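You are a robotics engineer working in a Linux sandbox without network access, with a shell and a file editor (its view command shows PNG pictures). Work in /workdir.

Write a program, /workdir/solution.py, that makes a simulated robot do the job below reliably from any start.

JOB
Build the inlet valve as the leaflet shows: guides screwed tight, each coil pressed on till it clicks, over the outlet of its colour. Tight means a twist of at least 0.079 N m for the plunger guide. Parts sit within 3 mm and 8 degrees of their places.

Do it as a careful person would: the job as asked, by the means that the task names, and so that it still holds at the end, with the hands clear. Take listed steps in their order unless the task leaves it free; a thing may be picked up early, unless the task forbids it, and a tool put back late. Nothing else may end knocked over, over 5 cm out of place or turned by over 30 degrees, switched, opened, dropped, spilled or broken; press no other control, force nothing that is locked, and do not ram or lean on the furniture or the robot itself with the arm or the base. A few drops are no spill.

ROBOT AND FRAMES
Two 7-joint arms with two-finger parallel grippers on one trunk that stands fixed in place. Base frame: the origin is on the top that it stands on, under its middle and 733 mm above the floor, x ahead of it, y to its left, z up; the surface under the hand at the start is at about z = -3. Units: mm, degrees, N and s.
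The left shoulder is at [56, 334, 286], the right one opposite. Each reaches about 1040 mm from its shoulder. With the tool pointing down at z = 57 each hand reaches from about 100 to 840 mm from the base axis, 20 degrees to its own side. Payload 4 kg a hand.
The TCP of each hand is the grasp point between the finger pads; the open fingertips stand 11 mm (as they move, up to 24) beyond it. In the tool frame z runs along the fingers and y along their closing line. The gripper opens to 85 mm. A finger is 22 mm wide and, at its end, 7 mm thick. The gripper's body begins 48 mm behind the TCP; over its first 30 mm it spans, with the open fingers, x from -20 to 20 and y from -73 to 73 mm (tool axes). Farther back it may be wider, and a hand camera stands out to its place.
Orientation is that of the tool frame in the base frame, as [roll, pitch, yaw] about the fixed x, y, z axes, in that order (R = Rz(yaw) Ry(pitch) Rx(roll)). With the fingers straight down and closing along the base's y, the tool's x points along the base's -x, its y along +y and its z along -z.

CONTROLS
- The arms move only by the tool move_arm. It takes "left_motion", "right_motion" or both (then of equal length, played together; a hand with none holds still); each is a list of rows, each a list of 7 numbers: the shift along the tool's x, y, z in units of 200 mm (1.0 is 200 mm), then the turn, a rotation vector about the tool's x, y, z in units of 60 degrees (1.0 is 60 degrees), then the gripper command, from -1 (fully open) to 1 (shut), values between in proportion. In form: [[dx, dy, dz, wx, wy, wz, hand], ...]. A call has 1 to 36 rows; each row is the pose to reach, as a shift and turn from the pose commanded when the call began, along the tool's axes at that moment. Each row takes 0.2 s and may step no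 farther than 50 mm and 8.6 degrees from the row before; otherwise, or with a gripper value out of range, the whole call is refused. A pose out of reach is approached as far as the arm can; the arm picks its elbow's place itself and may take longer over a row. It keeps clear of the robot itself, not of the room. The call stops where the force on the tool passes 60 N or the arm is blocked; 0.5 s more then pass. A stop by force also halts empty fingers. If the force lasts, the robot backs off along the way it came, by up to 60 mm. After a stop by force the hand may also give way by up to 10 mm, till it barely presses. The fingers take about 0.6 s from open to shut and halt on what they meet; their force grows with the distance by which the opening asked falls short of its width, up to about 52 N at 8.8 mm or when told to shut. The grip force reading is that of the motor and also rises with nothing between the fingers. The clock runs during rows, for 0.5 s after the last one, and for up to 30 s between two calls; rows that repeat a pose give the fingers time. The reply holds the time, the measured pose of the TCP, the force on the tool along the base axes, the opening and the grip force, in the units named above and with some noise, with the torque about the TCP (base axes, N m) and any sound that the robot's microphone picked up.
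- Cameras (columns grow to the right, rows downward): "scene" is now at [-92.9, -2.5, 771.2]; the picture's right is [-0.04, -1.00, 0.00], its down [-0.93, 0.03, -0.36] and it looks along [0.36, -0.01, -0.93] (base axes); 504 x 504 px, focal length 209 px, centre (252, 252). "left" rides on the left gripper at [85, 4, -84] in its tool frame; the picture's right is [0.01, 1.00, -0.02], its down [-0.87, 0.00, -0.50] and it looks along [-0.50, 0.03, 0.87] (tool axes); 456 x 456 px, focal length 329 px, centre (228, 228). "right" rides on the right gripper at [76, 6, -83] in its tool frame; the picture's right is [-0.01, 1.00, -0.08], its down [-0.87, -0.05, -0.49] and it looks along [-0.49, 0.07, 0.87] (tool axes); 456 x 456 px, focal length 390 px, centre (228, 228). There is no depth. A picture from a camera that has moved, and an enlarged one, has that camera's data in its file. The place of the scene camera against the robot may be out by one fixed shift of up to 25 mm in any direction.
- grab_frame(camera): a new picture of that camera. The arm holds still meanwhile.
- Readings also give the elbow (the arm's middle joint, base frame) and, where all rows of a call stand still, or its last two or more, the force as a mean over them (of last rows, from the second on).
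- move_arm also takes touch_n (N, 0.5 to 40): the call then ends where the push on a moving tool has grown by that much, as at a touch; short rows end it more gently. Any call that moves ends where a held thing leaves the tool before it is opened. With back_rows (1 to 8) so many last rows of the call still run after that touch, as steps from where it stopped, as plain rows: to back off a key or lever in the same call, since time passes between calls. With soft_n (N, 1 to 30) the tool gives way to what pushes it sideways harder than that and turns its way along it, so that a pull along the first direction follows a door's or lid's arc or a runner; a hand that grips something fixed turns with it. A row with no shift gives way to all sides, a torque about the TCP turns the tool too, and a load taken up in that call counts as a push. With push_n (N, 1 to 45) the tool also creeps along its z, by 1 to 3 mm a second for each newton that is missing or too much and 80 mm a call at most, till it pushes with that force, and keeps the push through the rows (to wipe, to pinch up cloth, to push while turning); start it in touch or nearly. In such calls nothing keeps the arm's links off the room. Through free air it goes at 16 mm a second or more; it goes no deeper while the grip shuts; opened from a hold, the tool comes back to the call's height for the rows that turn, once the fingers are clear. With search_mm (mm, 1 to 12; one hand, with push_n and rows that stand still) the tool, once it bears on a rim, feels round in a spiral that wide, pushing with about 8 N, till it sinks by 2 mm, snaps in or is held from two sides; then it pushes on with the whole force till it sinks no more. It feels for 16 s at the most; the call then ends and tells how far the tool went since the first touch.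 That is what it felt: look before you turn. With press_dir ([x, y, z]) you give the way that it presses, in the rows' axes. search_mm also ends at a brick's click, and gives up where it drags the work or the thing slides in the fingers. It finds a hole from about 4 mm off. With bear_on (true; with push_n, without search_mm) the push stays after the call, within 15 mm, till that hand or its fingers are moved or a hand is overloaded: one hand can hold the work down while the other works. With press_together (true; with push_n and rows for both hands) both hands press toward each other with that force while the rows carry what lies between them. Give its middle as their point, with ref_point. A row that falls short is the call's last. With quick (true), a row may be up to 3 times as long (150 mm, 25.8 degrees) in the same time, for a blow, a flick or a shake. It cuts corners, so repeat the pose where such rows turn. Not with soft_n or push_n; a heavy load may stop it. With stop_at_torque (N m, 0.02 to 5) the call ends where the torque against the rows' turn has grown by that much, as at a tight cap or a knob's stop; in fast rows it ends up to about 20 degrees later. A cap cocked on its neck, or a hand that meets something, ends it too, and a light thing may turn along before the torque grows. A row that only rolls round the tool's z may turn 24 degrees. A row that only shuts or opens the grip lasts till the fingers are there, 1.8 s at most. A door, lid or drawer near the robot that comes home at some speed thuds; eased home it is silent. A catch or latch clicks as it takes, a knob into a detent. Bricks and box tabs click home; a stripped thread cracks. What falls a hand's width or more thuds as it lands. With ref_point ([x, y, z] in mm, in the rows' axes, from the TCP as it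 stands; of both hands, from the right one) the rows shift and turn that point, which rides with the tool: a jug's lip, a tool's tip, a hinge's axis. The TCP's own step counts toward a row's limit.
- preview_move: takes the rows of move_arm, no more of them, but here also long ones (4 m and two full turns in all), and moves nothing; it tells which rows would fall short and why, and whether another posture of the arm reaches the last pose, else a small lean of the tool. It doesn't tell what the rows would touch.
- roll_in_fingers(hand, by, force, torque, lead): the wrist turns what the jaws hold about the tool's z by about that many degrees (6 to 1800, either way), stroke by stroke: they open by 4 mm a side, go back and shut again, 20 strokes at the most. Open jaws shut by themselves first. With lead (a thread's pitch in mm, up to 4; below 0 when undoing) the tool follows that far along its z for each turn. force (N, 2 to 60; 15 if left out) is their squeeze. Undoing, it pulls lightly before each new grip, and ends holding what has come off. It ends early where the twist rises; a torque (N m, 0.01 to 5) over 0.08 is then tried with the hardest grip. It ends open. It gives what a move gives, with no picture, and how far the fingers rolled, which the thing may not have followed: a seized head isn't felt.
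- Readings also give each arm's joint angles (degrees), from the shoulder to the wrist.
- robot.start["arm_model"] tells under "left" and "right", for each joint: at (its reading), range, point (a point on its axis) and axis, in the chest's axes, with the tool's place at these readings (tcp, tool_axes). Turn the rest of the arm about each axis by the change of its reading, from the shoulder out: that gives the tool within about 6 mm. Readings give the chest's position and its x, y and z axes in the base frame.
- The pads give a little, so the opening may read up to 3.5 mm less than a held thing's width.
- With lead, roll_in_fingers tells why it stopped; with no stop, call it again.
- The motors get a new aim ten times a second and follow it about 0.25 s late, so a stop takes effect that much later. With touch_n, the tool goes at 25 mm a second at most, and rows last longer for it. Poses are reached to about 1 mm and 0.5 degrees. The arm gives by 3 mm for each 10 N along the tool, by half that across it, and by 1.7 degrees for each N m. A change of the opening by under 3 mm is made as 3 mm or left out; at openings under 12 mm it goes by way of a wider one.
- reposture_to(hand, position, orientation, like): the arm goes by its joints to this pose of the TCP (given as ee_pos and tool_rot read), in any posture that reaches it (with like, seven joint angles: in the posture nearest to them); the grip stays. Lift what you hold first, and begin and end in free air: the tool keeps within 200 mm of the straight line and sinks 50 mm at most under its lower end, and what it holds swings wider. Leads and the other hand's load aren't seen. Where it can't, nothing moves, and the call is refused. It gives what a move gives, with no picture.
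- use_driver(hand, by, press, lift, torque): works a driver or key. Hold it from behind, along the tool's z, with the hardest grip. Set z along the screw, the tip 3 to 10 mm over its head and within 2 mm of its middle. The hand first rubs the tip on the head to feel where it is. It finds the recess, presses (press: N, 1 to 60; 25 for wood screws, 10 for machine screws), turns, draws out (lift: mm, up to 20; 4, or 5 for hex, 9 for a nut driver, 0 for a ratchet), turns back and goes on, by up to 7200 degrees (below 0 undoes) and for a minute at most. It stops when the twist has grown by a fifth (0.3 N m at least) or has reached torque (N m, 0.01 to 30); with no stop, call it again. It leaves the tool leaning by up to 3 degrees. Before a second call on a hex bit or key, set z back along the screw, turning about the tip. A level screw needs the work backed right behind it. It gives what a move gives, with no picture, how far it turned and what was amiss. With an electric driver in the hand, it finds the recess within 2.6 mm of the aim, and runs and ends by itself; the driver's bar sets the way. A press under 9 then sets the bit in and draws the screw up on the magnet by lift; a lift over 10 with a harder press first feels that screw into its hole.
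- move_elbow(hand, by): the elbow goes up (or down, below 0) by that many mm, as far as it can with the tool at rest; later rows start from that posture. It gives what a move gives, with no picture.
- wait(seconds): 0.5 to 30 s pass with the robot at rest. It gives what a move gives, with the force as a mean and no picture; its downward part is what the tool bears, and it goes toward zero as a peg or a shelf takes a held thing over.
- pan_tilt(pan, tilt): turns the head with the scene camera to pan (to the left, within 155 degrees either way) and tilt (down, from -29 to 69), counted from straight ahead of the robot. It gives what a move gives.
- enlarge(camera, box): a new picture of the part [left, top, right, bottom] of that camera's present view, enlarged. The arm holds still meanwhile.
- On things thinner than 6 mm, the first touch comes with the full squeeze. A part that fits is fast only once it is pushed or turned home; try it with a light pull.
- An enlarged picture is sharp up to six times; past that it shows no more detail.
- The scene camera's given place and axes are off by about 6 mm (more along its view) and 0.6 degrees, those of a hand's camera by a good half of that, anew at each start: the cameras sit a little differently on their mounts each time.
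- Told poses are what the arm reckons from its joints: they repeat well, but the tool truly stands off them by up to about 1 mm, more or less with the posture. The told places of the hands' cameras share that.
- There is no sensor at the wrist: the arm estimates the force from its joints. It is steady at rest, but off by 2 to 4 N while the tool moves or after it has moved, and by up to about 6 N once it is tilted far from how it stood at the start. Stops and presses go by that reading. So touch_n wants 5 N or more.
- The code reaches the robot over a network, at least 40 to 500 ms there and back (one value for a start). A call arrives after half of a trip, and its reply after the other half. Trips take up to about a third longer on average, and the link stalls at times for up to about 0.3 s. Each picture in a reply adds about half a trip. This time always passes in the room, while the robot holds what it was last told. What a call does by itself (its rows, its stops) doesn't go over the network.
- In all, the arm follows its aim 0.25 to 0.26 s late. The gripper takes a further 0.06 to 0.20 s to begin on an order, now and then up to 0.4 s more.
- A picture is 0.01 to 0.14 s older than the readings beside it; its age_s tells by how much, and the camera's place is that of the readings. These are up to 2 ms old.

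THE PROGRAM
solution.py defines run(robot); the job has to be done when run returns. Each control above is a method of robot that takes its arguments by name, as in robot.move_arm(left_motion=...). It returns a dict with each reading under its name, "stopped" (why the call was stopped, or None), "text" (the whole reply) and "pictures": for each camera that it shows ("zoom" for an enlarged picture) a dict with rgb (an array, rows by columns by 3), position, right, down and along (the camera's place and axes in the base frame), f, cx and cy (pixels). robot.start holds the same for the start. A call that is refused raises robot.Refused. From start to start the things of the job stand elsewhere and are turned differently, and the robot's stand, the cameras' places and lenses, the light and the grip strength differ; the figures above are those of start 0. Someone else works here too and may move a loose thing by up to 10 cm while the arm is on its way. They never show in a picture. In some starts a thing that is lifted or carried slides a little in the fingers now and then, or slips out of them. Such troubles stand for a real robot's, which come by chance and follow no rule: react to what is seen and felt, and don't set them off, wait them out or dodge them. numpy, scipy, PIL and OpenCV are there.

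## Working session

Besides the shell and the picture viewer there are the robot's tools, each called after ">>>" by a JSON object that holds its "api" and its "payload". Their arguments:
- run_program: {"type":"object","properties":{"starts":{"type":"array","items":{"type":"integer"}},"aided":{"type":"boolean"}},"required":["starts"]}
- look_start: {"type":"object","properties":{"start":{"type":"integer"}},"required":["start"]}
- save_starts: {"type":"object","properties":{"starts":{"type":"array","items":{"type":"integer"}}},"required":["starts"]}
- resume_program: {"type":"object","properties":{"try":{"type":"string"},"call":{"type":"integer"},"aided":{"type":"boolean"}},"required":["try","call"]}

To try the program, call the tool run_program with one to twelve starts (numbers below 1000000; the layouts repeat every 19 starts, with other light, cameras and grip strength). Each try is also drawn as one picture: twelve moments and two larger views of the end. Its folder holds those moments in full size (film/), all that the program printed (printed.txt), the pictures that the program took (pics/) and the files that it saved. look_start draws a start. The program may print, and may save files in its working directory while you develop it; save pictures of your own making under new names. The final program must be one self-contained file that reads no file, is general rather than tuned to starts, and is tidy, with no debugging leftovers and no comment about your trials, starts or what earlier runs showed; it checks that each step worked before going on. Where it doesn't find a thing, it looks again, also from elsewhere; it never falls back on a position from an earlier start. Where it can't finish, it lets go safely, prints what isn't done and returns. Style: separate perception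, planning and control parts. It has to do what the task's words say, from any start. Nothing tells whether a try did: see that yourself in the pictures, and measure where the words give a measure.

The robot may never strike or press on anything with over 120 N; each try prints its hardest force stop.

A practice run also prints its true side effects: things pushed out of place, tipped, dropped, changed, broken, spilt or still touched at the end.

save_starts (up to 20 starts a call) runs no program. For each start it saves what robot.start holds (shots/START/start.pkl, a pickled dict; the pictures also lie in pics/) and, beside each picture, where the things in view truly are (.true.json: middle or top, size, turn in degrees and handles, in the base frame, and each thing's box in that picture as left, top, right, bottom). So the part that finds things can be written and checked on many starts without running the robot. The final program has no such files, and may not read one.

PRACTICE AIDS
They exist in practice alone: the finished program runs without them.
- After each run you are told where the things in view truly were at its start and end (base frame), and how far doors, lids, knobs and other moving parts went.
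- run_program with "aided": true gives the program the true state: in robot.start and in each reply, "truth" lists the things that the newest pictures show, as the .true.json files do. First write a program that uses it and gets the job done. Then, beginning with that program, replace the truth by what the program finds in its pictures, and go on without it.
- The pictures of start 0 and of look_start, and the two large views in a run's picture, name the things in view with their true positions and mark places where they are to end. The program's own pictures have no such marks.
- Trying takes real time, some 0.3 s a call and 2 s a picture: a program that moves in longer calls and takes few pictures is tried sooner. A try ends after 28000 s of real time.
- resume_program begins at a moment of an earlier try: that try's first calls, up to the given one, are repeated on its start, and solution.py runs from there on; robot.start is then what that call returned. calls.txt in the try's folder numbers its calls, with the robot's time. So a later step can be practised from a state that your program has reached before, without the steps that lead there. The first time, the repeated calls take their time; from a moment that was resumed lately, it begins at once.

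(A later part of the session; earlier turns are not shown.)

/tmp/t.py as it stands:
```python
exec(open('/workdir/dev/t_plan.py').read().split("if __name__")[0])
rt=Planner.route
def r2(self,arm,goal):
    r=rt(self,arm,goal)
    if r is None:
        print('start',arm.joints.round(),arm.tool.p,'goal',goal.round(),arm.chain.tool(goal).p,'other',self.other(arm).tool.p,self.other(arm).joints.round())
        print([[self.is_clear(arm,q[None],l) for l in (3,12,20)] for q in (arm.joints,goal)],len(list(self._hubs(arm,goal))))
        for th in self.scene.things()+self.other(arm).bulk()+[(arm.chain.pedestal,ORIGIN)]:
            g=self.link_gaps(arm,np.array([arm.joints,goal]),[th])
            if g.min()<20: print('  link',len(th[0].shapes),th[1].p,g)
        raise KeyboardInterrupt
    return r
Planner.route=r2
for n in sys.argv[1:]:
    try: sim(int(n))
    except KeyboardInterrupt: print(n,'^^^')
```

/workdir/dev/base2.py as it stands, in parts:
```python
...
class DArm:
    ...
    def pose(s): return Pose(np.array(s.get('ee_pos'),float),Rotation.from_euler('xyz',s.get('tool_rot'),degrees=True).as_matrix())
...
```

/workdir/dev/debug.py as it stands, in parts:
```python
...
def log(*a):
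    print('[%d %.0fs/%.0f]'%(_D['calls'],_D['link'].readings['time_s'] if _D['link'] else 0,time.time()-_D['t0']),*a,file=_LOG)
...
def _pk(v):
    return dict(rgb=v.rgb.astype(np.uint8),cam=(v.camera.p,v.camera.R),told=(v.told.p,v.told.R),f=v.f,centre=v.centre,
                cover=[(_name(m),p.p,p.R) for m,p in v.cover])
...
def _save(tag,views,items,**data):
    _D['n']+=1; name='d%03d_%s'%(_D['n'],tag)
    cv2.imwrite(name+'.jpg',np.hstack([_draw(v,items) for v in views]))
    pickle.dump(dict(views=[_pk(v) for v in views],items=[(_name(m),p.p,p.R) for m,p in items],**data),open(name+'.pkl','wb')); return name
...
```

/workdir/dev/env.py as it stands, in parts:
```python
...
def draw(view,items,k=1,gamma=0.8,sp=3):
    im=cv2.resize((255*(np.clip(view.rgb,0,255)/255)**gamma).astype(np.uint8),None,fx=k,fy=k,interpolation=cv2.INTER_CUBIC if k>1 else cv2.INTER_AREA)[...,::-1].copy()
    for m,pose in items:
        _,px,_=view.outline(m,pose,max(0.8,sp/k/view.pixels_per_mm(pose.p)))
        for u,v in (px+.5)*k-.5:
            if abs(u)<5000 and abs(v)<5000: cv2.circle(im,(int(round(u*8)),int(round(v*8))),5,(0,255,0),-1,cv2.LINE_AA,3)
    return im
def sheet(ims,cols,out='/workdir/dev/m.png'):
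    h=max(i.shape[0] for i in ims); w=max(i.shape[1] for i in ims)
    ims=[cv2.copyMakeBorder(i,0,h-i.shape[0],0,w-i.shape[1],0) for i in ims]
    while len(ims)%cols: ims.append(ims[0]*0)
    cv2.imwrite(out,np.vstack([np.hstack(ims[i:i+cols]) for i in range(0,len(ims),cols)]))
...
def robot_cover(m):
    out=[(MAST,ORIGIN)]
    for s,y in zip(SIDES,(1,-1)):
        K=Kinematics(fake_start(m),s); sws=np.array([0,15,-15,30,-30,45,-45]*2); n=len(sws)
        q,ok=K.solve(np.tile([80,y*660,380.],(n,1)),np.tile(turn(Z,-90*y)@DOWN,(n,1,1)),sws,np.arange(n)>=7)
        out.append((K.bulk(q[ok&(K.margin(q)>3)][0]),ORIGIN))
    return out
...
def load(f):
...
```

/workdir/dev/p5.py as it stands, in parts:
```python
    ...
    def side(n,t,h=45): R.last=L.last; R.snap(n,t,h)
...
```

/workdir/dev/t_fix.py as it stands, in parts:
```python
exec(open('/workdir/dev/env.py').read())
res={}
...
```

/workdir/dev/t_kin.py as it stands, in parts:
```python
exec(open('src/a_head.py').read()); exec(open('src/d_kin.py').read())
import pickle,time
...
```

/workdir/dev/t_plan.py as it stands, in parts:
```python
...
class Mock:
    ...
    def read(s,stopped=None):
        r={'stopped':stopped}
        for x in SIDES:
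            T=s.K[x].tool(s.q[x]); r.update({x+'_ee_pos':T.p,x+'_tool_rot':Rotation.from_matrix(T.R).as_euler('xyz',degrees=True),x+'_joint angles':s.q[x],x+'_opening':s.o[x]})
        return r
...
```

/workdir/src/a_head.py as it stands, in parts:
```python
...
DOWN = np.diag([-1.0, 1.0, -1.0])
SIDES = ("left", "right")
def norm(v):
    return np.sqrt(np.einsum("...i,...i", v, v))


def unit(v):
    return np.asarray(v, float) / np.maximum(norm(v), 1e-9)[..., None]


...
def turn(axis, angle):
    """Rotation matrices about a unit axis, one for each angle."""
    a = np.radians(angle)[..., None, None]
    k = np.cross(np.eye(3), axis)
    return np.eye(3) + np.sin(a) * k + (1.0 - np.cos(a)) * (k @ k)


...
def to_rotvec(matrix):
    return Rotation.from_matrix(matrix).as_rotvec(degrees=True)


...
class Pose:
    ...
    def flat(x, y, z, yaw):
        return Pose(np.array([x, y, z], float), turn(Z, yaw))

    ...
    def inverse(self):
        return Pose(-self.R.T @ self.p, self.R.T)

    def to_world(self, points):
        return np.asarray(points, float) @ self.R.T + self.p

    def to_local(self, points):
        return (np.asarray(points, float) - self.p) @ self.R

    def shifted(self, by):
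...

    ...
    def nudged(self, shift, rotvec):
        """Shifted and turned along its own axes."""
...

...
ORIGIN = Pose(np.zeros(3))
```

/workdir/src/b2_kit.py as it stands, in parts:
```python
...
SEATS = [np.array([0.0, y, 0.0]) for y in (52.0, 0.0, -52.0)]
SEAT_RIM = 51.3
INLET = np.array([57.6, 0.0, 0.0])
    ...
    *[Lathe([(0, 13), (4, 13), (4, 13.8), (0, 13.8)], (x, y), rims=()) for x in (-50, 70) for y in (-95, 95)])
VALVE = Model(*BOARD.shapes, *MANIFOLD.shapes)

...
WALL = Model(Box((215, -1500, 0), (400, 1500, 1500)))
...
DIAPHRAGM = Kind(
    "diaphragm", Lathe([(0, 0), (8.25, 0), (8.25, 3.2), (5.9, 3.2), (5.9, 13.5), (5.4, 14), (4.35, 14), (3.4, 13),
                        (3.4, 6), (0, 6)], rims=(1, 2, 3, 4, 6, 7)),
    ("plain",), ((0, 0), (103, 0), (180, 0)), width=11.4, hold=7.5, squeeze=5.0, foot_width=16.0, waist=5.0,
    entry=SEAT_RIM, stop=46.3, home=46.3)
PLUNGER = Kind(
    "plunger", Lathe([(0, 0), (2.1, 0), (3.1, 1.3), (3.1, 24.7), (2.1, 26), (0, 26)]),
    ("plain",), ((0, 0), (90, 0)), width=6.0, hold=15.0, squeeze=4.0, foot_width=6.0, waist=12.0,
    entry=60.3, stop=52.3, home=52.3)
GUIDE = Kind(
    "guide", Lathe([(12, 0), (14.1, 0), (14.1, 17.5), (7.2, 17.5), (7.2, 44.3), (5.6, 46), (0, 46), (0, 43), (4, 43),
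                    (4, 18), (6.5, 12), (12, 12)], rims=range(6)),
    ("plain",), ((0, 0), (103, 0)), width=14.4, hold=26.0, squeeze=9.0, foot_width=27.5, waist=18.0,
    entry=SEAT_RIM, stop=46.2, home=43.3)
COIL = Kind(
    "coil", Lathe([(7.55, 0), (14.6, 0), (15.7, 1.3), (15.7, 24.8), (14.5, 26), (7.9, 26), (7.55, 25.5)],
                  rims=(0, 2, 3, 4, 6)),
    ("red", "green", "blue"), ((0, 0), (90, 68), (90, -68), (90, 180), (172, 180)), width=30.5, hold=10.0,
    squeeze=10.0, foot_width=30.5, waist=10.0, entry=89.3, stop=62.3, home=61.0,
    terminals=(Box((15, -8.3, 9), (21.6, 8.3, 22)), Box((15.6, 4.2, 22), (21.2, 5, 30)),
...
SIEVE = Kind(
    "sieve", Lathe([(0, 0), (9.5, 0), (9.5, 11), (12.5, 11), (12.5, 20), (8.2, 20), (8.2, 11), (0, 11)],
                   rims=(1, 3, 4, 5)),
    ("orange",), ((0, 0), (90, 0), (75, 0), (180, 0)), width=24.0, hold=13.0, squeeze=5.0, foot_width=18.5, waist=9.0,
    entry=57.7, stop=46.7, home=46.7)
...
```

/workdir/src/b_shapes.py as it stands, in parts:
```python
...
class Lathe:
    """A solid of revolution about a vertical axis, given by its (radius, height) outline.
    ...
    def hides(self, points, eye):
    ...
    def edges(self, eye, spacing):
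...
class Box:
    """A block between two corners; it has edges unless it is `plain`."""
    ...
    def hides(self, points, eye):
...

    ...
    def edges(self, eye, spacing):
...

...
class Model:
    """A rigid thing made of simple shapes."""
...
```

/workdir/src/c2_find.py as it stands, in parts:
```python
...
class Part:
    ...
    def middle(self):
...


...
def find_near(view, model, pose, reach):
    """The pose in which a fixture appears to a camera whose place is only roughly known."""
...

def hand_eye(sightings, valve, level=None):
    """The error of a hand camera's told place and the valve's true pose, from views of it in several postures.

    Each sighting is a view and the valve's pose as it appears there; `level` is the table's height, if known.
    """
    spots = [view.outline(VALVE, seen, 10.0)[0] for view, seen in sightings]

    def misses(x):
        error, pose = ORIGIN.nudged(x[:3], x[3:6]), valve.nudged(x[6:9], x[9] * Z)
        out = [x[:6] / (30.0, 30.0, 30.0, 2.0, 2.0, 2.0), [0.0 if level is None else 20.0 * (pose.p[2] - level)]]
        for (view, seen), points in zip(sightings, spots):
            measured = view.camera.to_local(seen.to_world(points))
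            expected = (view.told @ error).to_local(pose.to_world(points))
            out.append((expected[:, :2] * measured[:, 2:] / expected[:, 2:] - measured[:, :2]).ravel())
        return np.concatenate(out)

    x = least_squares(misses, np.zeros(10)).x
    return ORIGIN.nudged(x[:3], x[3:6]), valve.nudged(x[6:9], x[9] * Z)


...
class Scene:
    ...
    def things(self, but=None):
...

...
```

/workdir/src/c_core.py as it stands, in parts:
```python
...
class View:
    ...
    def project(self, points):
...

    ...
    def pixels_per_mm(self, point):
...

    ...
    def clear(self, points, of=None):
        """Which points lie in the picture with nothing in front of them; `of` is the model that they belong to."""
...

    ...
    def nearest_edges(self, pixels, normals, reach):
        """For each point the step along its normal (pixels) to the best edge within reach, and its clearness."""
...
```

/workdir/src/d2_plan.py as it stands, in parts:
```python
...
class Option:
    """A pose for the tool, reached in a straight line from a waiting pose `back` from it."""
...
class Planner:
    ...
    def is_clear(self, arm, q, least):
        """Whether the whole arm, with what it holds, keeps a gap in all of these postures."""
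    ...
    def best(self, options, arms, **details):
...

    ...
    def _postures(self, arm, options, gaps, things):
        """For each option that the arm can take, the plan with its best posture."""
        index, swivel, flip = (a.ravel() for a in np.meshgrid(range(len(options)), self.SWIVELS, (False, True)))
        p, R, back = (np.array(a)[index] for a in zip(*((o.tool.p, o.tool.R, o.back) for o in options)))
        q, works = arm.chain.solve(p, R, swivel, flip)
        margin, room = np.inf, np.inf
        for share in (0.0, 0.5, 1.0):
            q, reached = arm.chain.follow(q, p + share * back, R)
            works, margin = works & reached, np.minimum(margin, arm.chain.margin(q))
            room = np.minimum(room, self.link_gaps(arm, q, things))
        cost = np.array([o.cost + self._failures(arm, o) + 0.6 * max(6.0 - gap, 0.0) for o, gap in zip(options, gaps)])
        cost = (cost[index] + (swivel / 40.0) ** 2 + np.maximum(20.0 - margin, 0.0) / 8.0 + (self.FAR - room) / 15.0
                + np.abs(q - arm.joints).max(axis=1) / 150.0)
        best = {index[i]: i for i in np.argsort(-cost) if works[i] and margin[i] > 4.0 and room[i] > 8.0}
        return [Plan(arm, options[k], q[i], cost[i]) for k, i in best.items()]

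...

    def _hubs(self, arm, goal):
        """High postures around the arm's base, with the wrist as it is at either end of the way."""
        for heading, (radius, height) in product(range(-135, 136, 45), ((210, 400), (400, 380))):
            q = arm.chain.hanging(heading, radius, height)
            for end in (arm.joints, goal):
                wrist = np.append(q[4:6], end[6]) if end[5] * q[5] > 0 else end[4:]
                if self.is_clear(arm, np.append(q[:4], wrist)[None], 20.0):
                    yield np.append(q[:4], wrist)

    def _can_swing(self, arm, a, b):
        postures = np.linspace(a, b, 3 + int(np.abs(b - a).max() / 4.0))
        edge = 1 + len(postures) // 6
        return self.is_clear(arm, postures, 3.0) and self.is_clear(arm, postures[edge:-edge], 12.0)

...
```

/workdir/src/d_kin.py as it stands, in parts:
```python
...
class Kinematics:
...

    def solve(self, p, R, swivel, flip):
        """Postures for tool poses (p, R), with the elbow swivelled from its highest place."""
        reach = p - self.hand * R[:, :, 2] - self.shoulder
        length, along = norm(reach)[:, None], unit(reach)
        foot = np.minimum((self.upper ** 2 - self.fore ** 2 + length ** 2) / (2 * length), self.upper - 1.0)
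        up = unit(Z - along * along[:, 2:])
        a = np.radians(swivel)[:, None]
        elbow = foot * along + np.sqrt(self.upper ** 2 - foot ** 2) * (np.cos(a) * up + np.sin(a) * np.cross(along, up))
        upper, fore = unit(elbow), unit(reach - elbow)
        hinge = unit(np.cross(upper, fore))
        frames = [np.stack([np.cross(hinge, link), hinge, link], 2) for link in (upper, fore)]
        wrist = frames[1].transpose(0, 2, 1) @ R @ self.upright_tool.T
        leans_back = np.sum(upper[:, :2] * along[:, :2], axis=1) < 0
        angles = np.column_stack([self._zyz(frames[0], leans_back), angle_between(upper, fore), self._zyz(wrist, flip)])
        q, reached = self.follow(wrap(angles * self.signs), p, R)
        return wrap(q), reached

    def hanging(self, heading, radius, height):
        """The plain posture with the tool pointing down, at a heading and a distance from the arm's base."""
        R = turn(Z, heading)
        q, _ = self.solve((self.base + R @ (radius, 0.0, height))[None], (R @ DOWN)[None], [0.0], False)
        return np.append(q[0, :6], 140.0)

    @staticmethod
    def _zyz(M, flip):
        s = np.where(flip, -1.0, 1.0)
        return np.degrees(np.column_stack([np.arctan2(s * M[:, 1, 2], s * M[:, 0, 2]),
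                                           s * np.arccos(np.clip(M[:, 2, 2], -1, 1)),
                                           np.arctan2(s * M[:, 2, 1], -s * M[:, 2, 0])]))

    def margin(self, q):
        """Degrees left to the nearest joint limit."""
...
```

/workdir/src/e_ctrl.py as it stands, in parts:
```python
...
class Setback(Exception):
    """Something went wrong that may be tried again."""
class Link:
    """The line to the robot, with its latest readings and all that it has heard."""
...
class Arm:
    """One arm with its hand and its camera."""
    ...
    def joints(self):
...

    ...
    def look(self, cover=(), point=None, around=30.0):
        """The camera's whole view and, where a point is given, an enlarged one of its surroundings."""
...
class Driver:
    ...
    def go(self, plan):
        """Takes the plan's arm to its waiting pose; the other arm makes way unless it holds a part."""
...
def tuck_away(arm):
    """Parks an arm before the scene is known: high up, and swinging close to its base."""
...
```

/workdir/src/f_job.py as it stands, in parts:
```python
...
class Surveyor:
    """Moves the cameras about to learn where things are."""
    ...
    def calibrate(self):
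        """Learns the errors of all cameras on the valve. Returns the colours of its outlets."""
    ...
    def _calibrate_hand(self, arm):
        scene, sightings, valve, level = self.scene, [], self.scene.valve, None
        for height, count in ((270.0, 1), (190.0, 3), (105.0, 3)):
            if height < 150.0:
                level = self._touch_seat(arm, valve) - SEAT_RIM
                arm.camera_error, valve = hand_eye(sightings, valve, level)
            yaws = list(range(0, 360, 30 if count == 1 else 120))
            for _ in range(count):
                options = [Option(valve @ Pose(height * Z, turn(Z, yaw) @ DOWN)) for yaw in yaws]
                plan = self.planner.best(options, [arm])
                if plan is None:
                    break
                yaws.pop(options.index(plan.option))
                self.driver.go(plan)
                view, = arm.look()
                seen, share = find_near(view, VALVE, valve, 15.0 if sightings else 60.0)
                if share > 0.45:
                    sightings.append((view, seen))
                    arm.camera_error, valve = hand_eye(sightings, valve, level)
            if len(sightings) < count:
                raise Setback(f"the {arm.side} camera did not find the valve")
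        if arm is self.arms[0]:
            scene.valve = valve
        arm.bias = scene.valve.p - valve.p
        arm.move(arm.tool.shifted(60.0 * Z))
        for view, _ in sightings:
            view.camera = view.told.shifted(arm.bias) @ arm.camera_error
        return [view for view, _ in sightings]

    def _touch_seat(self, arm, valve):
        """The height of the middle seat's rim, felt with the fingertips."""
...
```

View /workdir/dev/m.png

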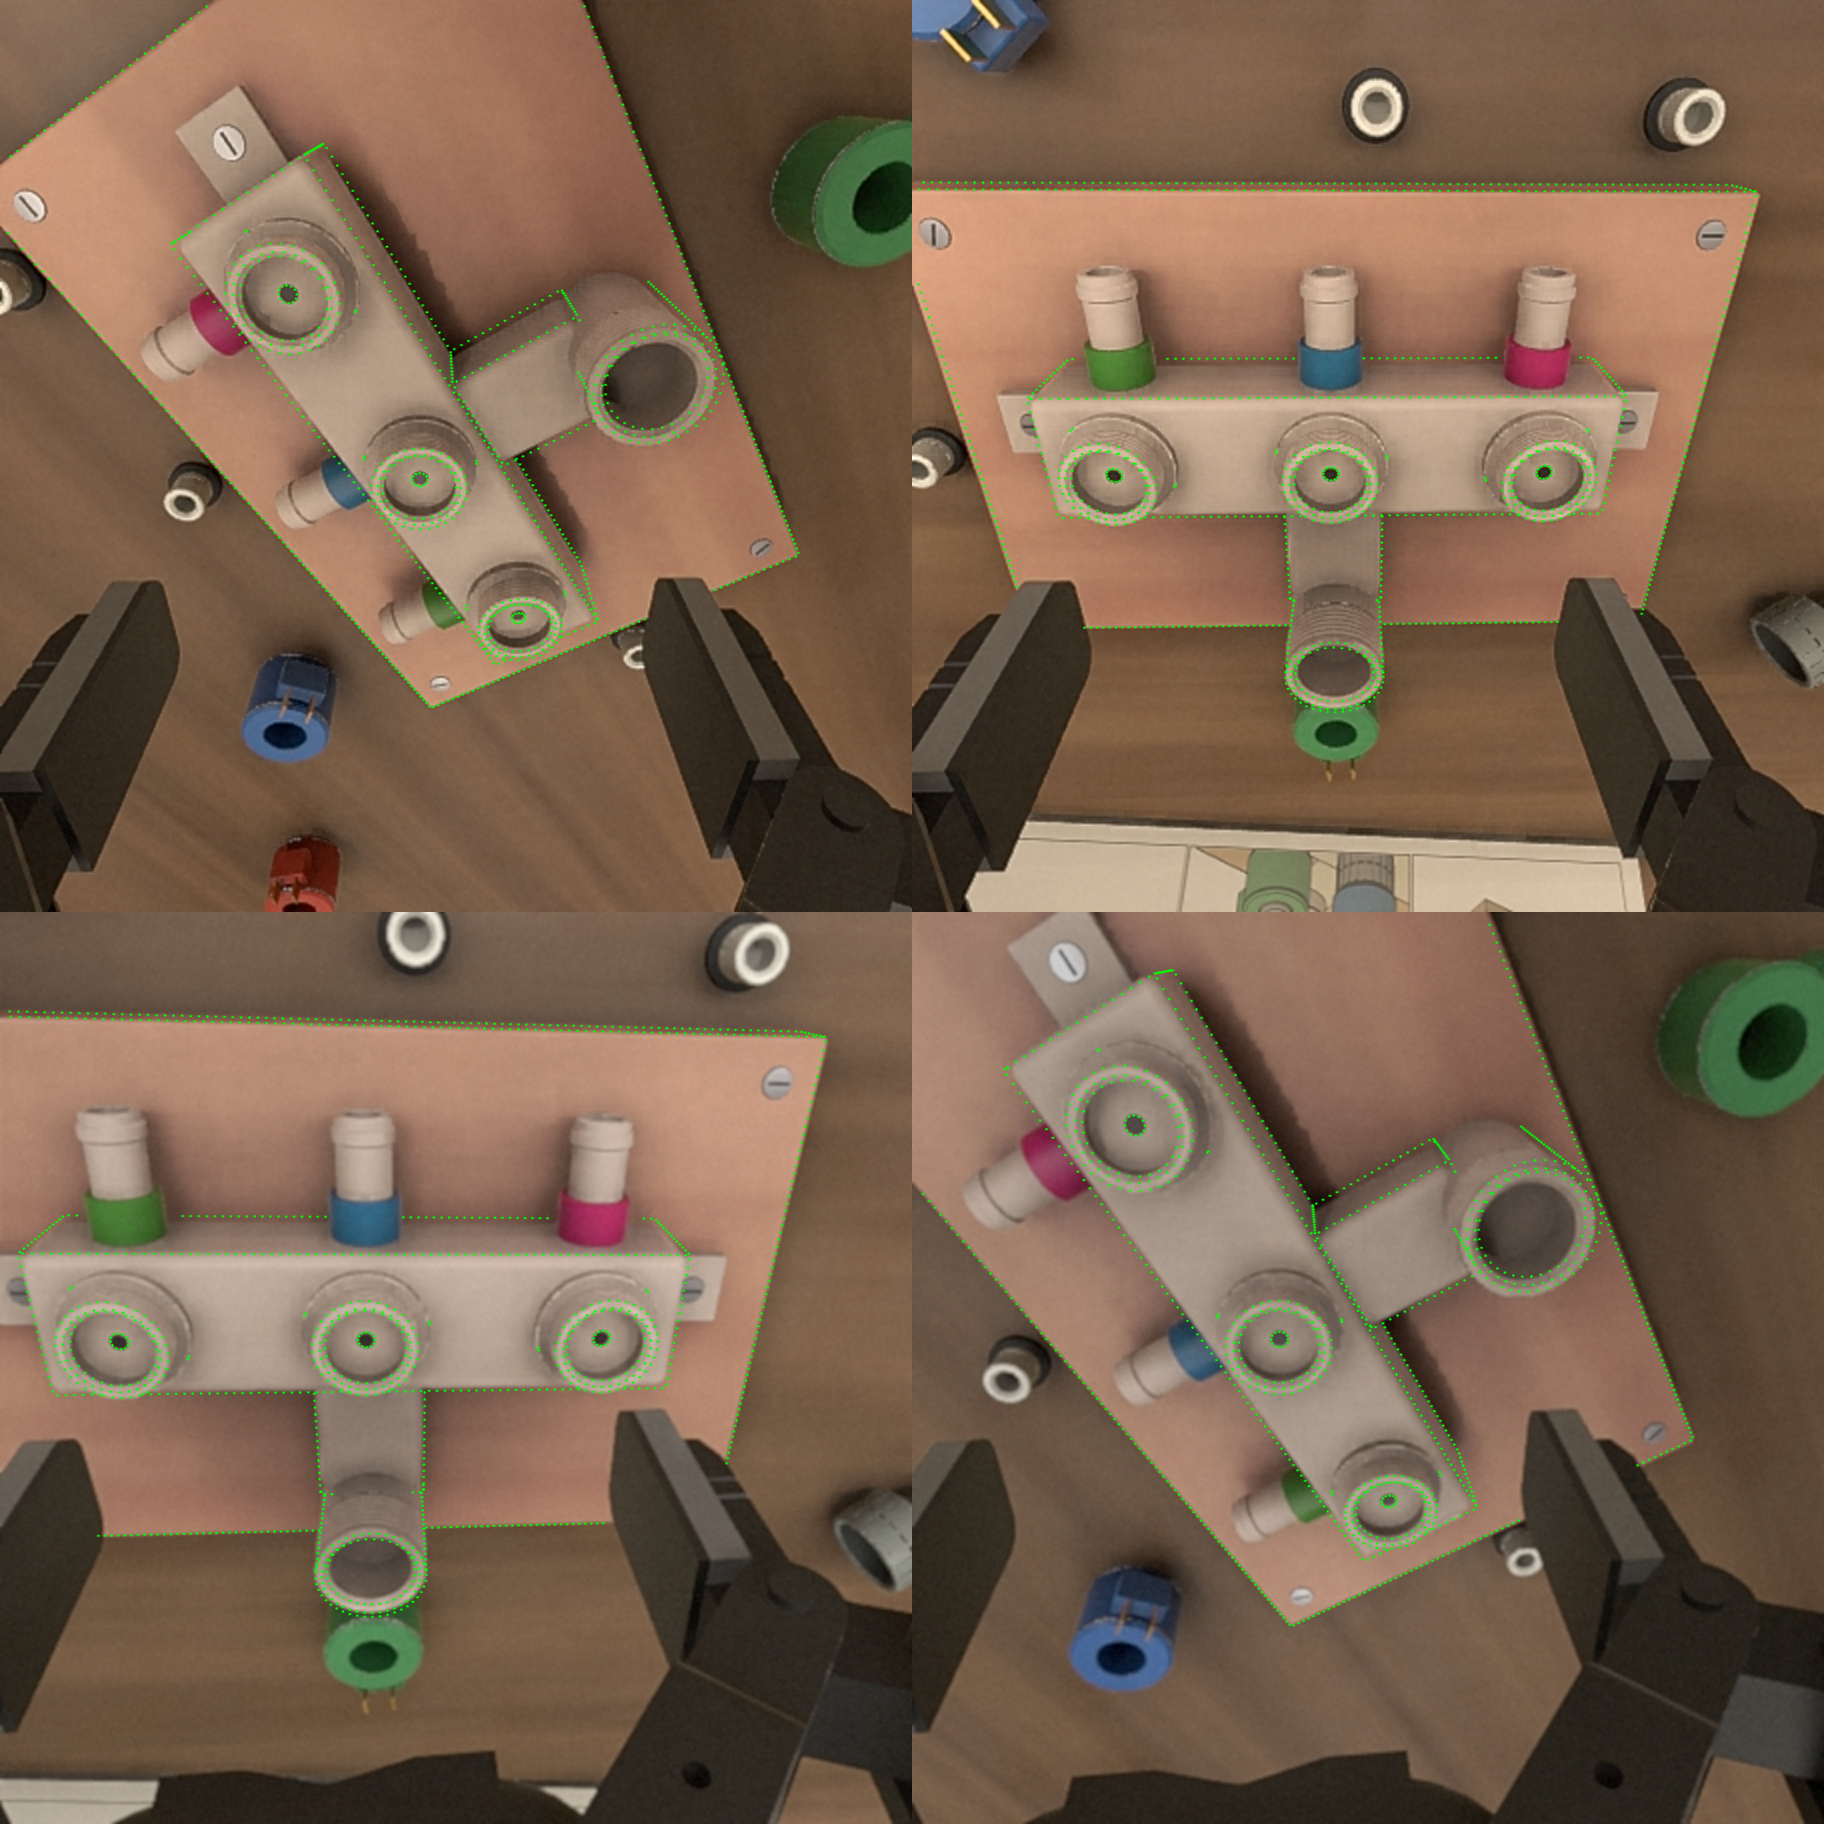

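```bash
cd /workdir && export OMP_NUM_THREADS=2 && cat > dev/bundle.py <<'E'
exec(open('/workdir/dev/env.py').read())
_circle,_segment=circle,segment
def raw(model,eye):
    g=globals(); g['circle']=lambda n:_circle(40); g['segment']=lambda a,b,s:_segment(a,b,norm(b-a)/(30.5 if norm(b-a)<53 else 90.5))
    try: return [np.vstack(a) for a in zip(*(e for s in model.shapes for e in s.edges(eye,1.)))]
    finally: g['circle'],g['segment']=_circle,_segment
def bundle(views,make,dims,place,free,reaches=(1.5,1.0,.7,.5,.4,.4)):
    """dims/free: name->(value,sigma); place(x,i)->(camera,pose)"""
    P={**dims,**free}; names=list(P); x0=np.array([P[n][0] for n in names],float); sig=np.array([P[n][1] for n in names]); x=x0.copy(); D=lambda x:dict(zip(names,x))
    for reach in reaches:
        M=make(D(x)); Ms={j:make(D(x+.01*np.eye(len(x))[j])) for j in range(len(dims))}; Js,rs,cs,gs=[],[],[],[]
        for i,v in enumerate(views):
            v.camera,pose=place(D(x),i); eye=pose.to_local(v.camera.p); pts,tan=raw(M,eye); ok=~M.hides(pts,eye)&v.clear(pose.to_world(pts)); pts,tan=pts[ok],tan[ok]
            px=v.project(pose.to_world(pts)); n=unit(v.project(pose.to_world(pts+.1*tan))-px)[:,::-1]*[1,-1]; sc=v.pixels_per_mm(pose.to_world(M.middle))
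            off,cl=v.nearest_edges(px,n,max(reach*sc,1.5)); J=np.zeros((len(pts),len(x))); cam=v.camera
            for j in range(len(x)):
                if j in Ms: v.camera=cam; q=v.project(pose.to_world(raw(Ms[j],eye)[0][ok]))
                else: v.camera,p2=place(D(x+.01*np.eye(len(x))[j]),i); q=v.project(p2.to_world(pts))
                J[:,j]=((q-px)*n).sum(1)/sc/.01
            v.camera=cam; Js.append(J); rs.append(-off/sc); cs.append(cl); gs.append(np.full(len(cl),max(.25*reach,.1,.35/sc)))
        J,r,c,g=np.vstack(Js),np.concatenate(rs),np.concatenate(cs),np.concatenate(gs); st=np.zeros(len(x))
        for w in (4,2,1.5,1,1,1):
            W=c/(1+((r+J@st)/(w*g))**2)**2; S=np.diag((.3/sig)**2); st=-np.linalg.solve(J.T@(W[:,None]*J)+S,J.T@(W*r)+S@(x-x0))
        x=x+st
    print('share %.2f'%np.mean(c*(abs(r+J@st)<2*g))); d=D(x); print({n:round(float(d[n]),2) for n in dims}); return d
def vec(d,p,n=3): return np.array([d[p+str(k)] for k in range(n)])
def unknown(p,vals,sig): return {p+str(k):(v,s) for k,(v,s) in enumerate(zip(vals,np.broadcast_to(sig,len(vals))))}
E
cat > dev/b_valve.py <<'E'
exec(open('/workdir/dev/bundle.py').read())
run=sys.argv[1]
ds=[load(f) for f in sorted(glob.glob(run+'/d*_near.pkl'))]; views=[d['views'][0] for d in ds]; side=[0 if v.f==views[0].f else 1 for v in views]
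def make(d):
    seats=[np.array([0,y,0.]) for y in (52,0,-52)]
    return Model(Box((d['bx0'],-d['by'],0),(d['bx1'],d['by'],d['bt'])),
     *[Lathe([(0,d['mt']),(d['cr'],d['mt']),(d['cr'],d['cz']),(11.25,d['cz']),(d['ro'],d['zo']),(d['ri'],d['zi']),(d['rb'],d['zb']),(d['rf'],d['zf']),(d['rh'],d['zh']),(0,d['zh'])],s[:2],rims=(2,4,5,6,7,8)) for s in seats],
     Lathe([(0,14),(d['ir'],14),(d['ir'],d['iz']),(d['ii'],d['iiz']),(d['ib'],d['ibz']),(10.4,44),(0,44)],(d['ix'],0),(2,3,4)),
     Box((d['mx0'],-d['my'],d['mb']),(d['mx1'],d['my'],d['mt'])),Box((15,-d['ny'],d['mb']),(50,d['ny'],d['nt'])),Box((-d['tx'],-d['ty'],d['tz']-1),(d['tx'],d['ty'],d['tz'])),
     *[Box(s+(-46,-7.8,19),s+(-17,7.8,35.5),plain=True) for s in seats],
     *[Lathe([(0,d['sz']-.5),(d['sr'],d['sz']-.5),(d['sr'],d['sz']),(0,d['sz'])],(x,y),rims=(2,)) for x in (d['sx0'],d['sx1']) for y in (-d['sy'],d['sy'])])
dims={k:(v,1.) for k,v in dict(bx0=-60,bx1=80,by=105,bt=13.3,mt=39.3,cr=13.95,cz=42.3,ro=11.15,zo=51,ri=9.6,zi=51.3,rb=8.6,zb=50.2,rf=8.5,zf=46.3,rh=1.6,zh=46.3,ir=13.2,iz=57.5,ii=11.7,iiz=57.7,ib=10.6,ibz=56,ix=57.6,mx0=-16.3,mx1=16.3,my=71,mb=14,ny=13,nt=35,tx=10,ty=90,tz=17,sz=14,sr=3.7,sx0=-50,sx1=70,sy=95).items()}
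V=ds[6]['items'][0][1]; free=unknown('v',[*V.p,V.yaw],[3,3,3,1]); free.update(unknown('b',[0,0,0],.7))
for s in (0,1):
    v=[w for w,t in zip(views,side) if t==s][-1]; e=v.told.inverse()@v.camera; free.update(unknown('e%d_'%s,[*e.p,*to_rotvec(e.R)],[5]*3+[2]*3))
def place(d,i):
    e=vec(d,'e%d_'%side[i],6); j=vec(d,'j%d_'%i,6); return views[i].told.shifted(vec(d,'b')*side[i]+j[:3]).nudged((0,0,0),j[3:])@ORIGIN.nudged(e[:3],e[3:]),Pose.flat(*vec(d,'v',4))
for i in range(len(views)): free.update(unknown('j%d_'%i,[0]*6,[.1]*3+[.01]*3))
d=bundle(views,make,dims,place,free,(2,1.5,1,1,.7,.7,.5,.5,.4,.4))
print('valve',vec(d,'v',4),'bias',vec(d,'b'),[vec(d,'e%d_'%s,6) for s in (0,1)]); print(np.array([vec(d,'j%d_'%i,6) for i in range(len(views))]).T)
print([pickle.load(open(run+'/touch_%s.pkl'%s,'rb')) for s in SIDES])
sheet([draw(views[i],[(make(d),place(d,i)[1])],2,sp=7) for i in (4,11)],2)
E
time python3 dev/b_valve.py runs/023_start0
```

```text
share 0.79
{'bx0': -59.97, 'bx1': 80.03, 'by': 104.95, 'bt': 14.25, 'mt': 38.29, 'cr': 14.14, 'cz': 40.08, 'ro': 11.08, 'zo': 50.55, 'ri': 8.71, 'zi': 49.16, 'rb': 8.71, 'zb': 49.16, 'rf': 11.15, 'zf': 43.06, 'rh': 1.41, 'zh': 45.8, 'ir': 13.57, 'iz': 54.56, 'ii': 11.61, 'iiz': 57.61, 'ib': 11.61, 'ibz': 57.59, 'ix': 57.99, 'mx0': -16.76, 'mx1': 16.31, 'my': 71.41, 'mb': 16.8, 'ny': 12.79, 'nt': 34.2, 'tx': 8.93, 'ty': 89.99, 'tz': 18.59, 'sz': 15.3, 'sr': 3.25, 'sx0': -50.03, 'sx1': 69.89, 'sy': 95.06}
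valve [382.74 -11.21  -3.07  -1.63] bias [ 0.47  0.4  -0.03] [array([-2.21, -2.96,  5.93, -0.02,  0.49, -0.13]), array([  4.53,   5.93, -10.01,   0.44,  -0.2 ,  -0.35])]
[[ 0.11 -0.03 -0.18 -0.01  0.07  0.18 -0.15  0.22  0.17 -0.06  0.03 -0.21 -0.16  0.02]
 [ 0.08 -0.08  0.21 -0.06  0.01 -0.12 -0.04 -0.05 -0.01  0.08 -0.02 -0.13 -0.03  0.17]
 [-0.04  0.13  0.06 -0.01  0.03  0.   -0.17 -0.13 -0.01 -0.11  0.13  0.12 -0.06  0.06]
 [-0.   -0.   -0.01 -0.    0.    0.01  0.    0.01  0.01 -0.01 -0.    0.    0.   -0.  ]
 [ 0.01 -0.   -0.    0.    0.   -0.01 -0.    0.01  0.01 -0.   -0.   -0.   -0.   -0.  ]
 [ 0.   -0.    0.   -0.   -0.    0.01  0.    0.01 -0.   -0.01  0.    0.   -0.   -0.  ]]
[np.float64(47.61956854720034), np.float64(47.219568547200346)]
real	0m19.115s
user	0m20.574s
sys	0m0.297s
```

View /workdir/dev/m.png

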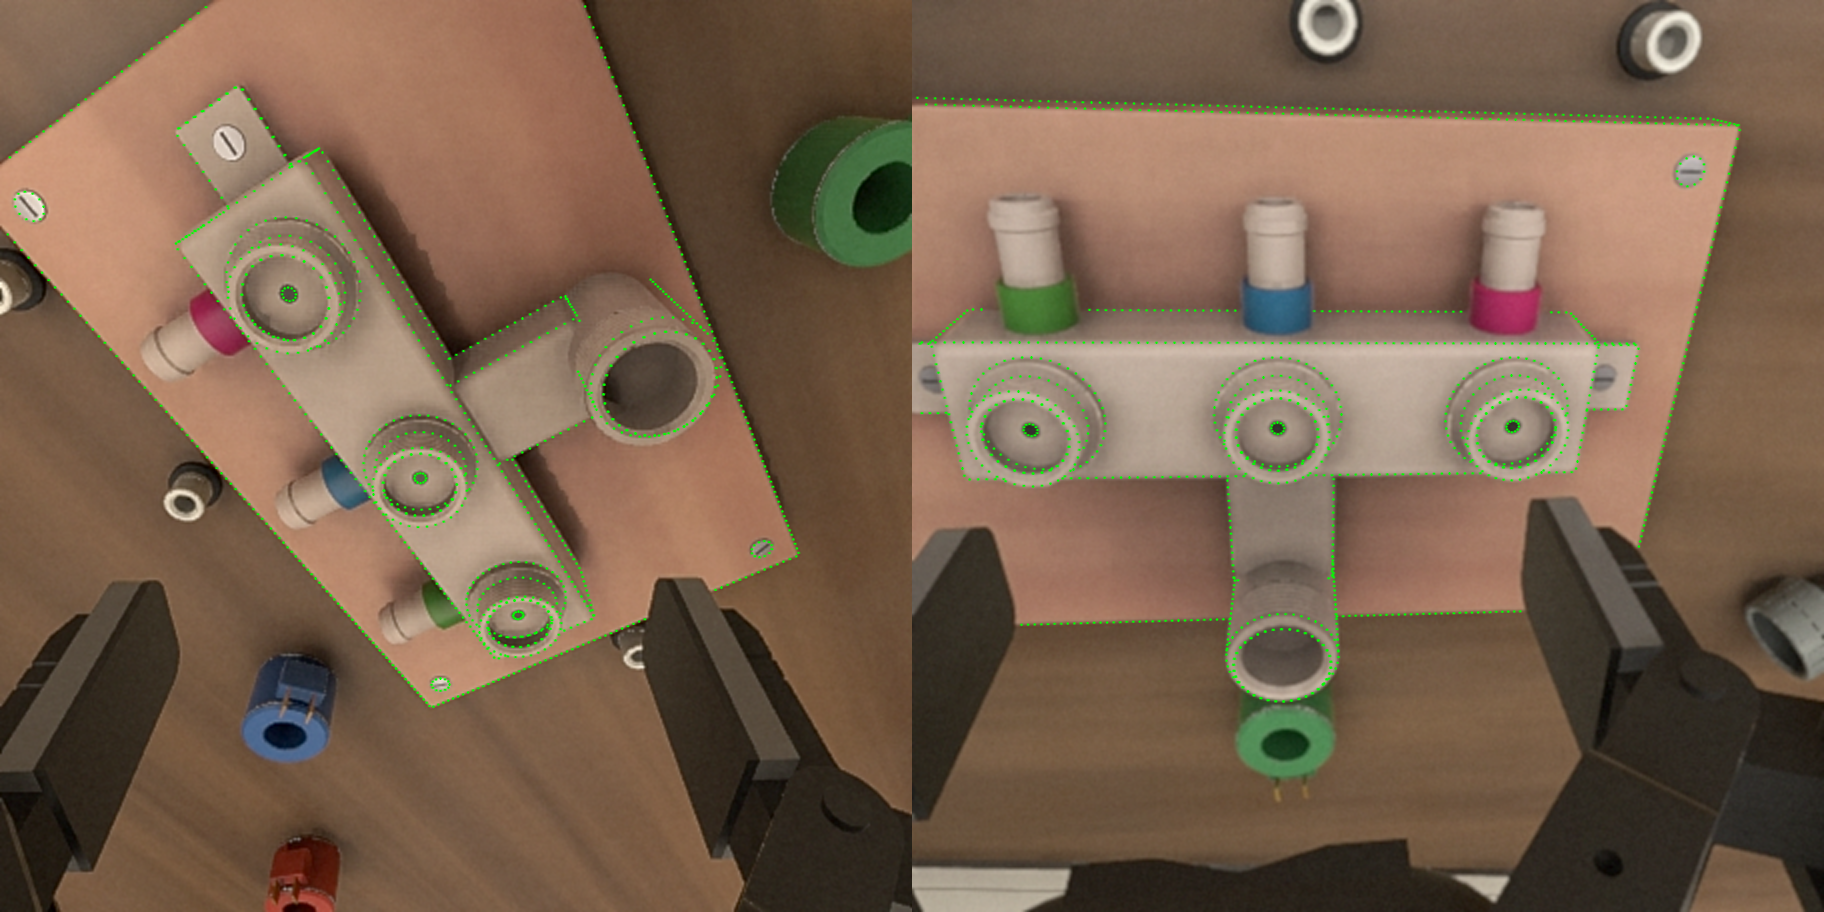

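```bash
cd /workdir && cat > /tmp/v.py <<'E'
exec(open('/workdir/dev/env.py').read())
ims=[]
for n in ('d017_rest','d018_held','d022_held','d026_held','d028_rest','d029_held','d032_held','d035_held'):
    d=load('runs/023_start0/'+n); ims.append(draw(d['views'][1],d['items'],1,sp=7))
sheet(ims,4,'/workdir/dev/m2.png')
E
python3 /tmp/v.py
```

```text
(no output)
```

View /workdir/dev/m2.png

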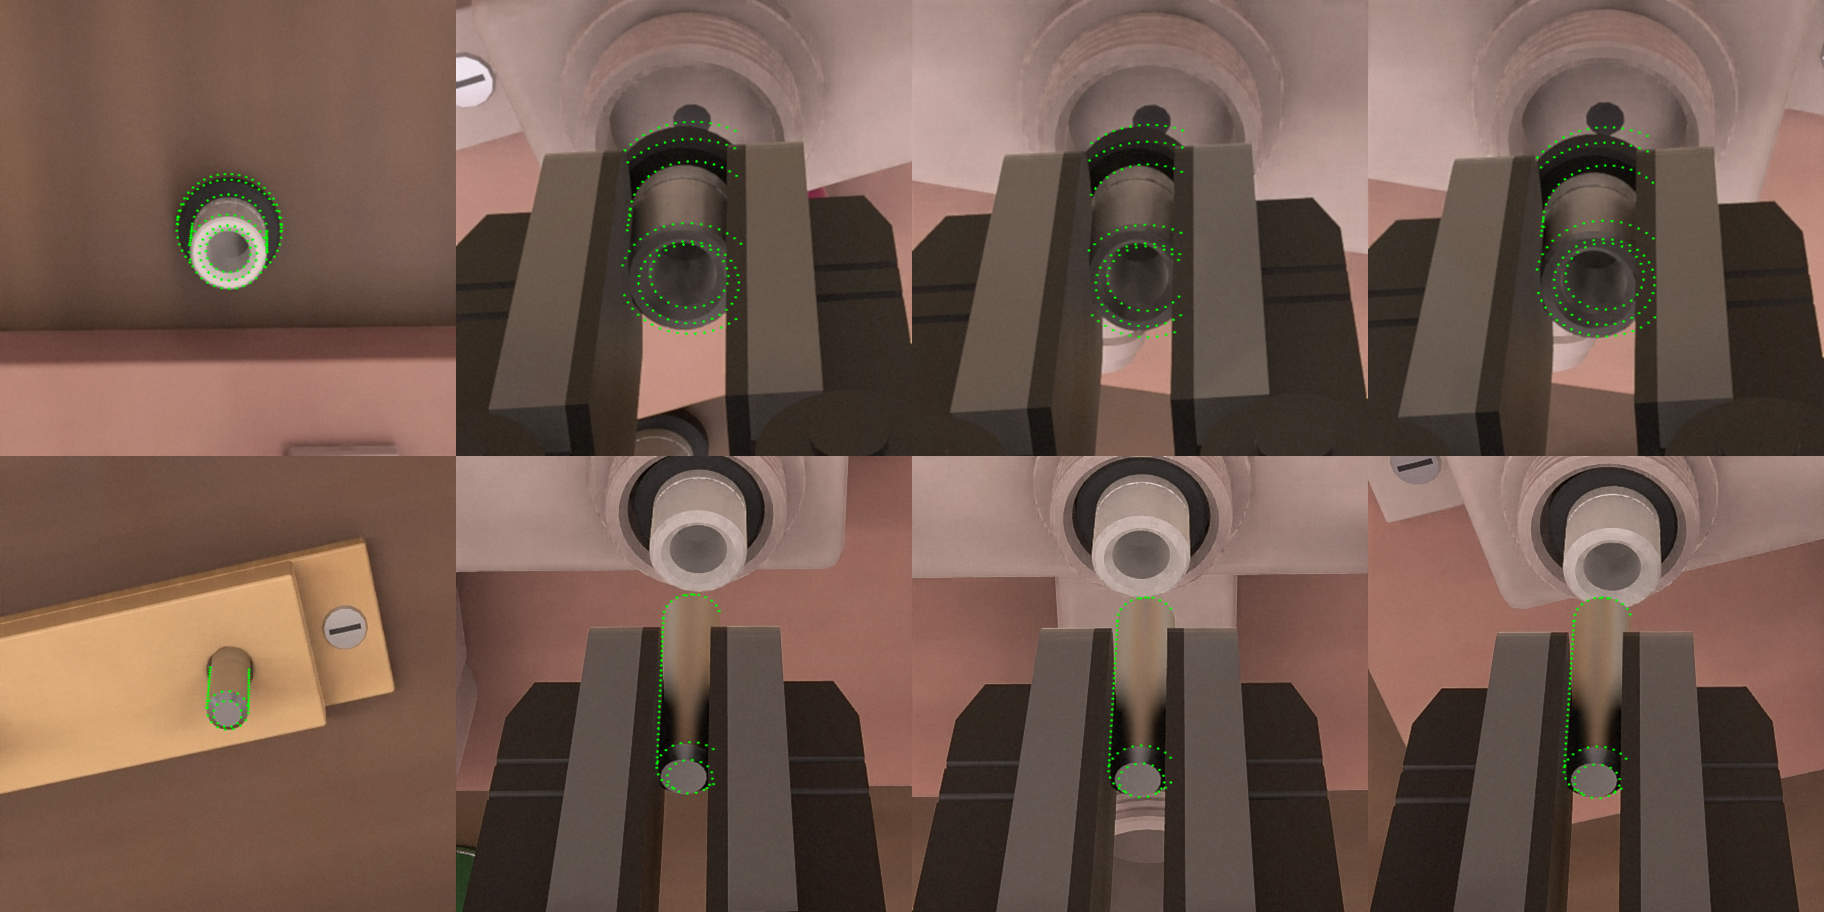

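```bash
cd /workdir && export OMP_NUM_THREADS=1 && python3 - <<'E'
p='src/b2_kit.py'; s=open(p).read()
a=s.index("SEAT_RIM = 51.3"); b=s.index("VALVE = Model")
s=s[:a]+'''SEAT_RIM = 50.8
INLET = np.array([58.0, 0.0, 0.0])
COLLAR = np.array([-22.5, 0.0, 35.0])
BOARD_TOP = 14.2
BOARD = Model(Box((-60, -105, 0), (80, 105, BOARD_TOP)))
MANIFOLD = Model(
    *[Lathe([(0, 38), (14.1, 38), (14.1, 40.1), (11.2, 42.5), (11.1, 50.6), (9.6, SEAT_RIM), (8.7, 49.2), (8.6, 45.8),
             (1.4, 45.8), (0, 45.8)], seat[:2], rims=(2, 4, 6, 8)) for seat in SEATS],
    Lathe([(0, 17), (13.2, 17), (13.2, 57.5), (11.6, 57.6), (10.6, 56), (10.6, 44), (0, 44)], INLET[:2], (2, 3)),
    Box((-16.6, -71.4, 16.8), (16.4, 71.4, 38.3)), Box((15, -12.8, 16.8), (50, 12.8, 34.2)),
    Box((-9, -90, 17.6), (9, 90, 18.6)),
    *[Box(seat + (-46, -7.8, 19), seat + (-17, 7.8, 35.5), plain=True) for seat in SEATS],
    *[Lathe([(0, 14), (3.25, 14), (3.25, 15.3), (0, 15.3)], (x, y), rims=(2,)) for x in (-50, 70) for y in (-95, 95)])
'''+s[b:]
open(p,'w').write(s)
p='src/c2_find.py'; s=open(p).read()
s=s.replace("def hand_eye(sightings, valve, level=None):","def hand_eye(sightings, valve, level):").replace("`level` is the table's height, if known.","`level` is the table's height.")
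s=s.replace("[0.0 if level is None else 20.0 * (pose.p[2] - level)]","[20.0 * (pose.p[2] - level)]")
s=s.replace("x[:6] / (30.0, 30.0, 30.0, 2.0, 2.0, 2.0)","x[:6] / (3.0, 3.0, 5.0, 0.3, 0.3, 0.3)")
open(p,'w').write(s)
p='src/f_job.py'; s=open(p).read()
a=s.index("        for height, count in ((270.0, 1)"); b=s.index("        if arm is self.arms[0]:")
s=s[:a]+'''        for height, asides in ((270.0, [0.0]), (190.0, [70.0, -70.0, 0.0]), (105.0, [0.0, 35.0, -35.0])):
            if height < 150.0:
                level = self._touch_seat(arm, valve) - SEAT_RIM
                arm.camera_error, valve = hand_eye(sightings, valve, level)
            yaws = list(range(0, 360, 120 if sightings else 30))
            for aside in asides:
                options = [Option(valve @ Pose(height * Z, turn(Z, yaw) @ DOWN) @ Pose(aside * Y)) for yaw in yaws]
                plan = self.planner.best(options, [arm])
                if plan is None:
                    continue
                yaws.pop(options.index(plan.option))
                self.driver.go(plan)
                view, = arm.look()
                seen, share = find_near(view, VALVE, valve, 15.0 if sightings else 60.0)
                if share > 0.45:
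                    level = level if sightings else seen.p[2]
                    sightings.append((view, seen))
                    arm.camera_error, valve = hand_eye(sightings, valve, level)
            if len(sightings) < len(asides):
                raise Setback(f"the {arm.side} camera did not find the valve")
'''+s[b:]
open(p,'w').write(s)
# no wrist flips
p='src/d_kin.py'; s=open(p).read()
s=s.replace("def solve(self, p, R, swivel, flip):","def solve(self, p, R, swivel):").replace("self._zyz(wrist, flip)","self._zyz(wrist)").replace("def _zyz(M, flip):","def _zyz(M, flip=False):").replace("[0.0], False)","[0.0])")
open(p,'w').write(s)
p='src/d2_plan.py'; s=open(p).read()
s=s.replace("index, swivel, flip = (a.ravel() for a in np.meshgrid(range(len(options)), self.SWIVELS, (False, True)))","index, swivel = (a.ravel() for a in np.meshgrid(range(len(options)), self.SWIVELS))").replace("solve(p, R, swivel, flip)","solve(p, R, swivel)")
a=s.index("    def _hubs"); b=s.index("    def _can_swing")
s=s[:a]+'''    def _hubs(self, arm, goal):
        """High postures around the arm's base, with the hand rolled as it is at either end of the way."""
        for heading, (radius, height) in product(range(-150, 151, 30), ((210, 400), (400, 380))):
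            q = arm.chain.hanging(heading, radius, height)
            for roll in {arm.joints[6], goal[6]}:
                if self.is_clear(arm, np.append(q[:6], roll)[None], 20.0):
                    yield np.append(q[:6], roll)

'''+s[b:]
open(p,'w').write(s)
p='dev/env.py'; s=open(p).read()
s=s.replace("sws,np.arange(n)>=7)","sws)").replace("ok&(K.margin(q)>3)","ok"); open(p,'w').write(s)
p='dev/debug.py'; s=open(p).read()
s=s.replace("rgb=v.rgb.astype(np.uint8),","rgb=cv2.imencode('.jpg',v.rgb.astype(np.uint8),[1,97,cv2.IMWRITE_JPEG_SAMPLING_FACTOR,cv2.IMWRITE_JPEG_SAMPLING_FACTOR_444])[1].ravel(),")
open(p,'w').write(s)
E
cat > dev/orbit.py <<'E'
def _run(robot):
    link = Link(robot); arms = [Arm(link, side) for side in SIDES]
    for arm in arms: tuck_away(arm)
    sv = Surveyor(link, arms); sv.calibrate(); S=sv.scene; P=sv.planner
    def opt(point,yaw,lean,dist):
        R = turn(Z, yaw) @ turn(Y, lean) @ DOWN
        eye = point - R @ turn(Y, -20.0) @ (dist * Z)
        return Option(Pose(eye - R @ (80.0, 5.0, -84.0), R))
    def orbit(arm,name,model,pose,around,dist=175,at=None):
        mid=pose.to_world(model.middle) if at is None else at
        for yaw,lean in ((0,0),(0,30),(60,-50),(90,25),(120,0),(180,30),(-120,10),(-90,35),(-60,-45)):
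            plan=P.best([opt(mid,yaw,lean,dist)],[arm],least=6.)
            if not plan: continue
            try: sv.driver.go(plan)
            except Setback as e: log('SETBACK',e); continue
            views=arm.look([t for t in S.things() if t[1] is not pose and t[0] is not WALL],mid,around)
            log(name,yaw,lean,_save('o'+name,views,[(model,pose)]))
    pick=lambda kind,xy:min([p for p in S.loose if p.kind is kind],key=lambda p:norm(p.middle[:2]-xy))
    for i,kind,xy in ((1,COIL,(206,-181)),(1,DIAPHRAGM,(309,77)),(0,SIEVE,(184,-342)),(0,GUIDE,(471,398)),(0,PLUNGER,(390,224))):
        p=pick(kind,xy); orbit(arms[i],kind.name,kind.model,p.pose,kind.model.radius+8)
    orbit(arms[0],'inlet',VALVE,S.valve,25,at=S.valve.to_world(INLET+50*Z))
    for arm in arms:
        sg=np.sign(arm.chain.base[1])
        for z in (60,350,650):
            for yaws in (range(-150,-100,10),range(-100,-40,10)):
                plan=P.best([replace(opt(np.array([-50.,0,z]),sg*yaw,lean,d),cost=abs(lean+100)/20+abs(d-300)/50) for yaw in yaws for lean in (-60,-80,-100,-120,-140) for d in (250,300,380)],[arm],least=15.)
                if not plan: continue
                try: sv.driver.go(plan)
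                except Setback as e: log('SETBACK',e); continue
                log('mast',_save('mast',arm.look(),[],q=[a.joints for a in arms]))
E
python3 dev/build.py orbit; python3 /tmp/t.py 98
```

```text
1957 lines
98 cpu 20 robot 526 rep 37 dR0.0/0.0 dL2.1/2.1t15 DOWN dL0.0/0.7 dL0.0/0.0 pL0.0/0.1 pL0.0/0.1 pL0.0/0.2 gL0.6/0.9 gR0.0/0.4t50 gR0.9/3.1 gL0.0/0.0t50 gL3.6/5.7t19 gR0.0/0.4t50 cR2.9/4.7t15 cL5.0/5.0t15 cL0.0/0.1 sL0.0/0.0
```

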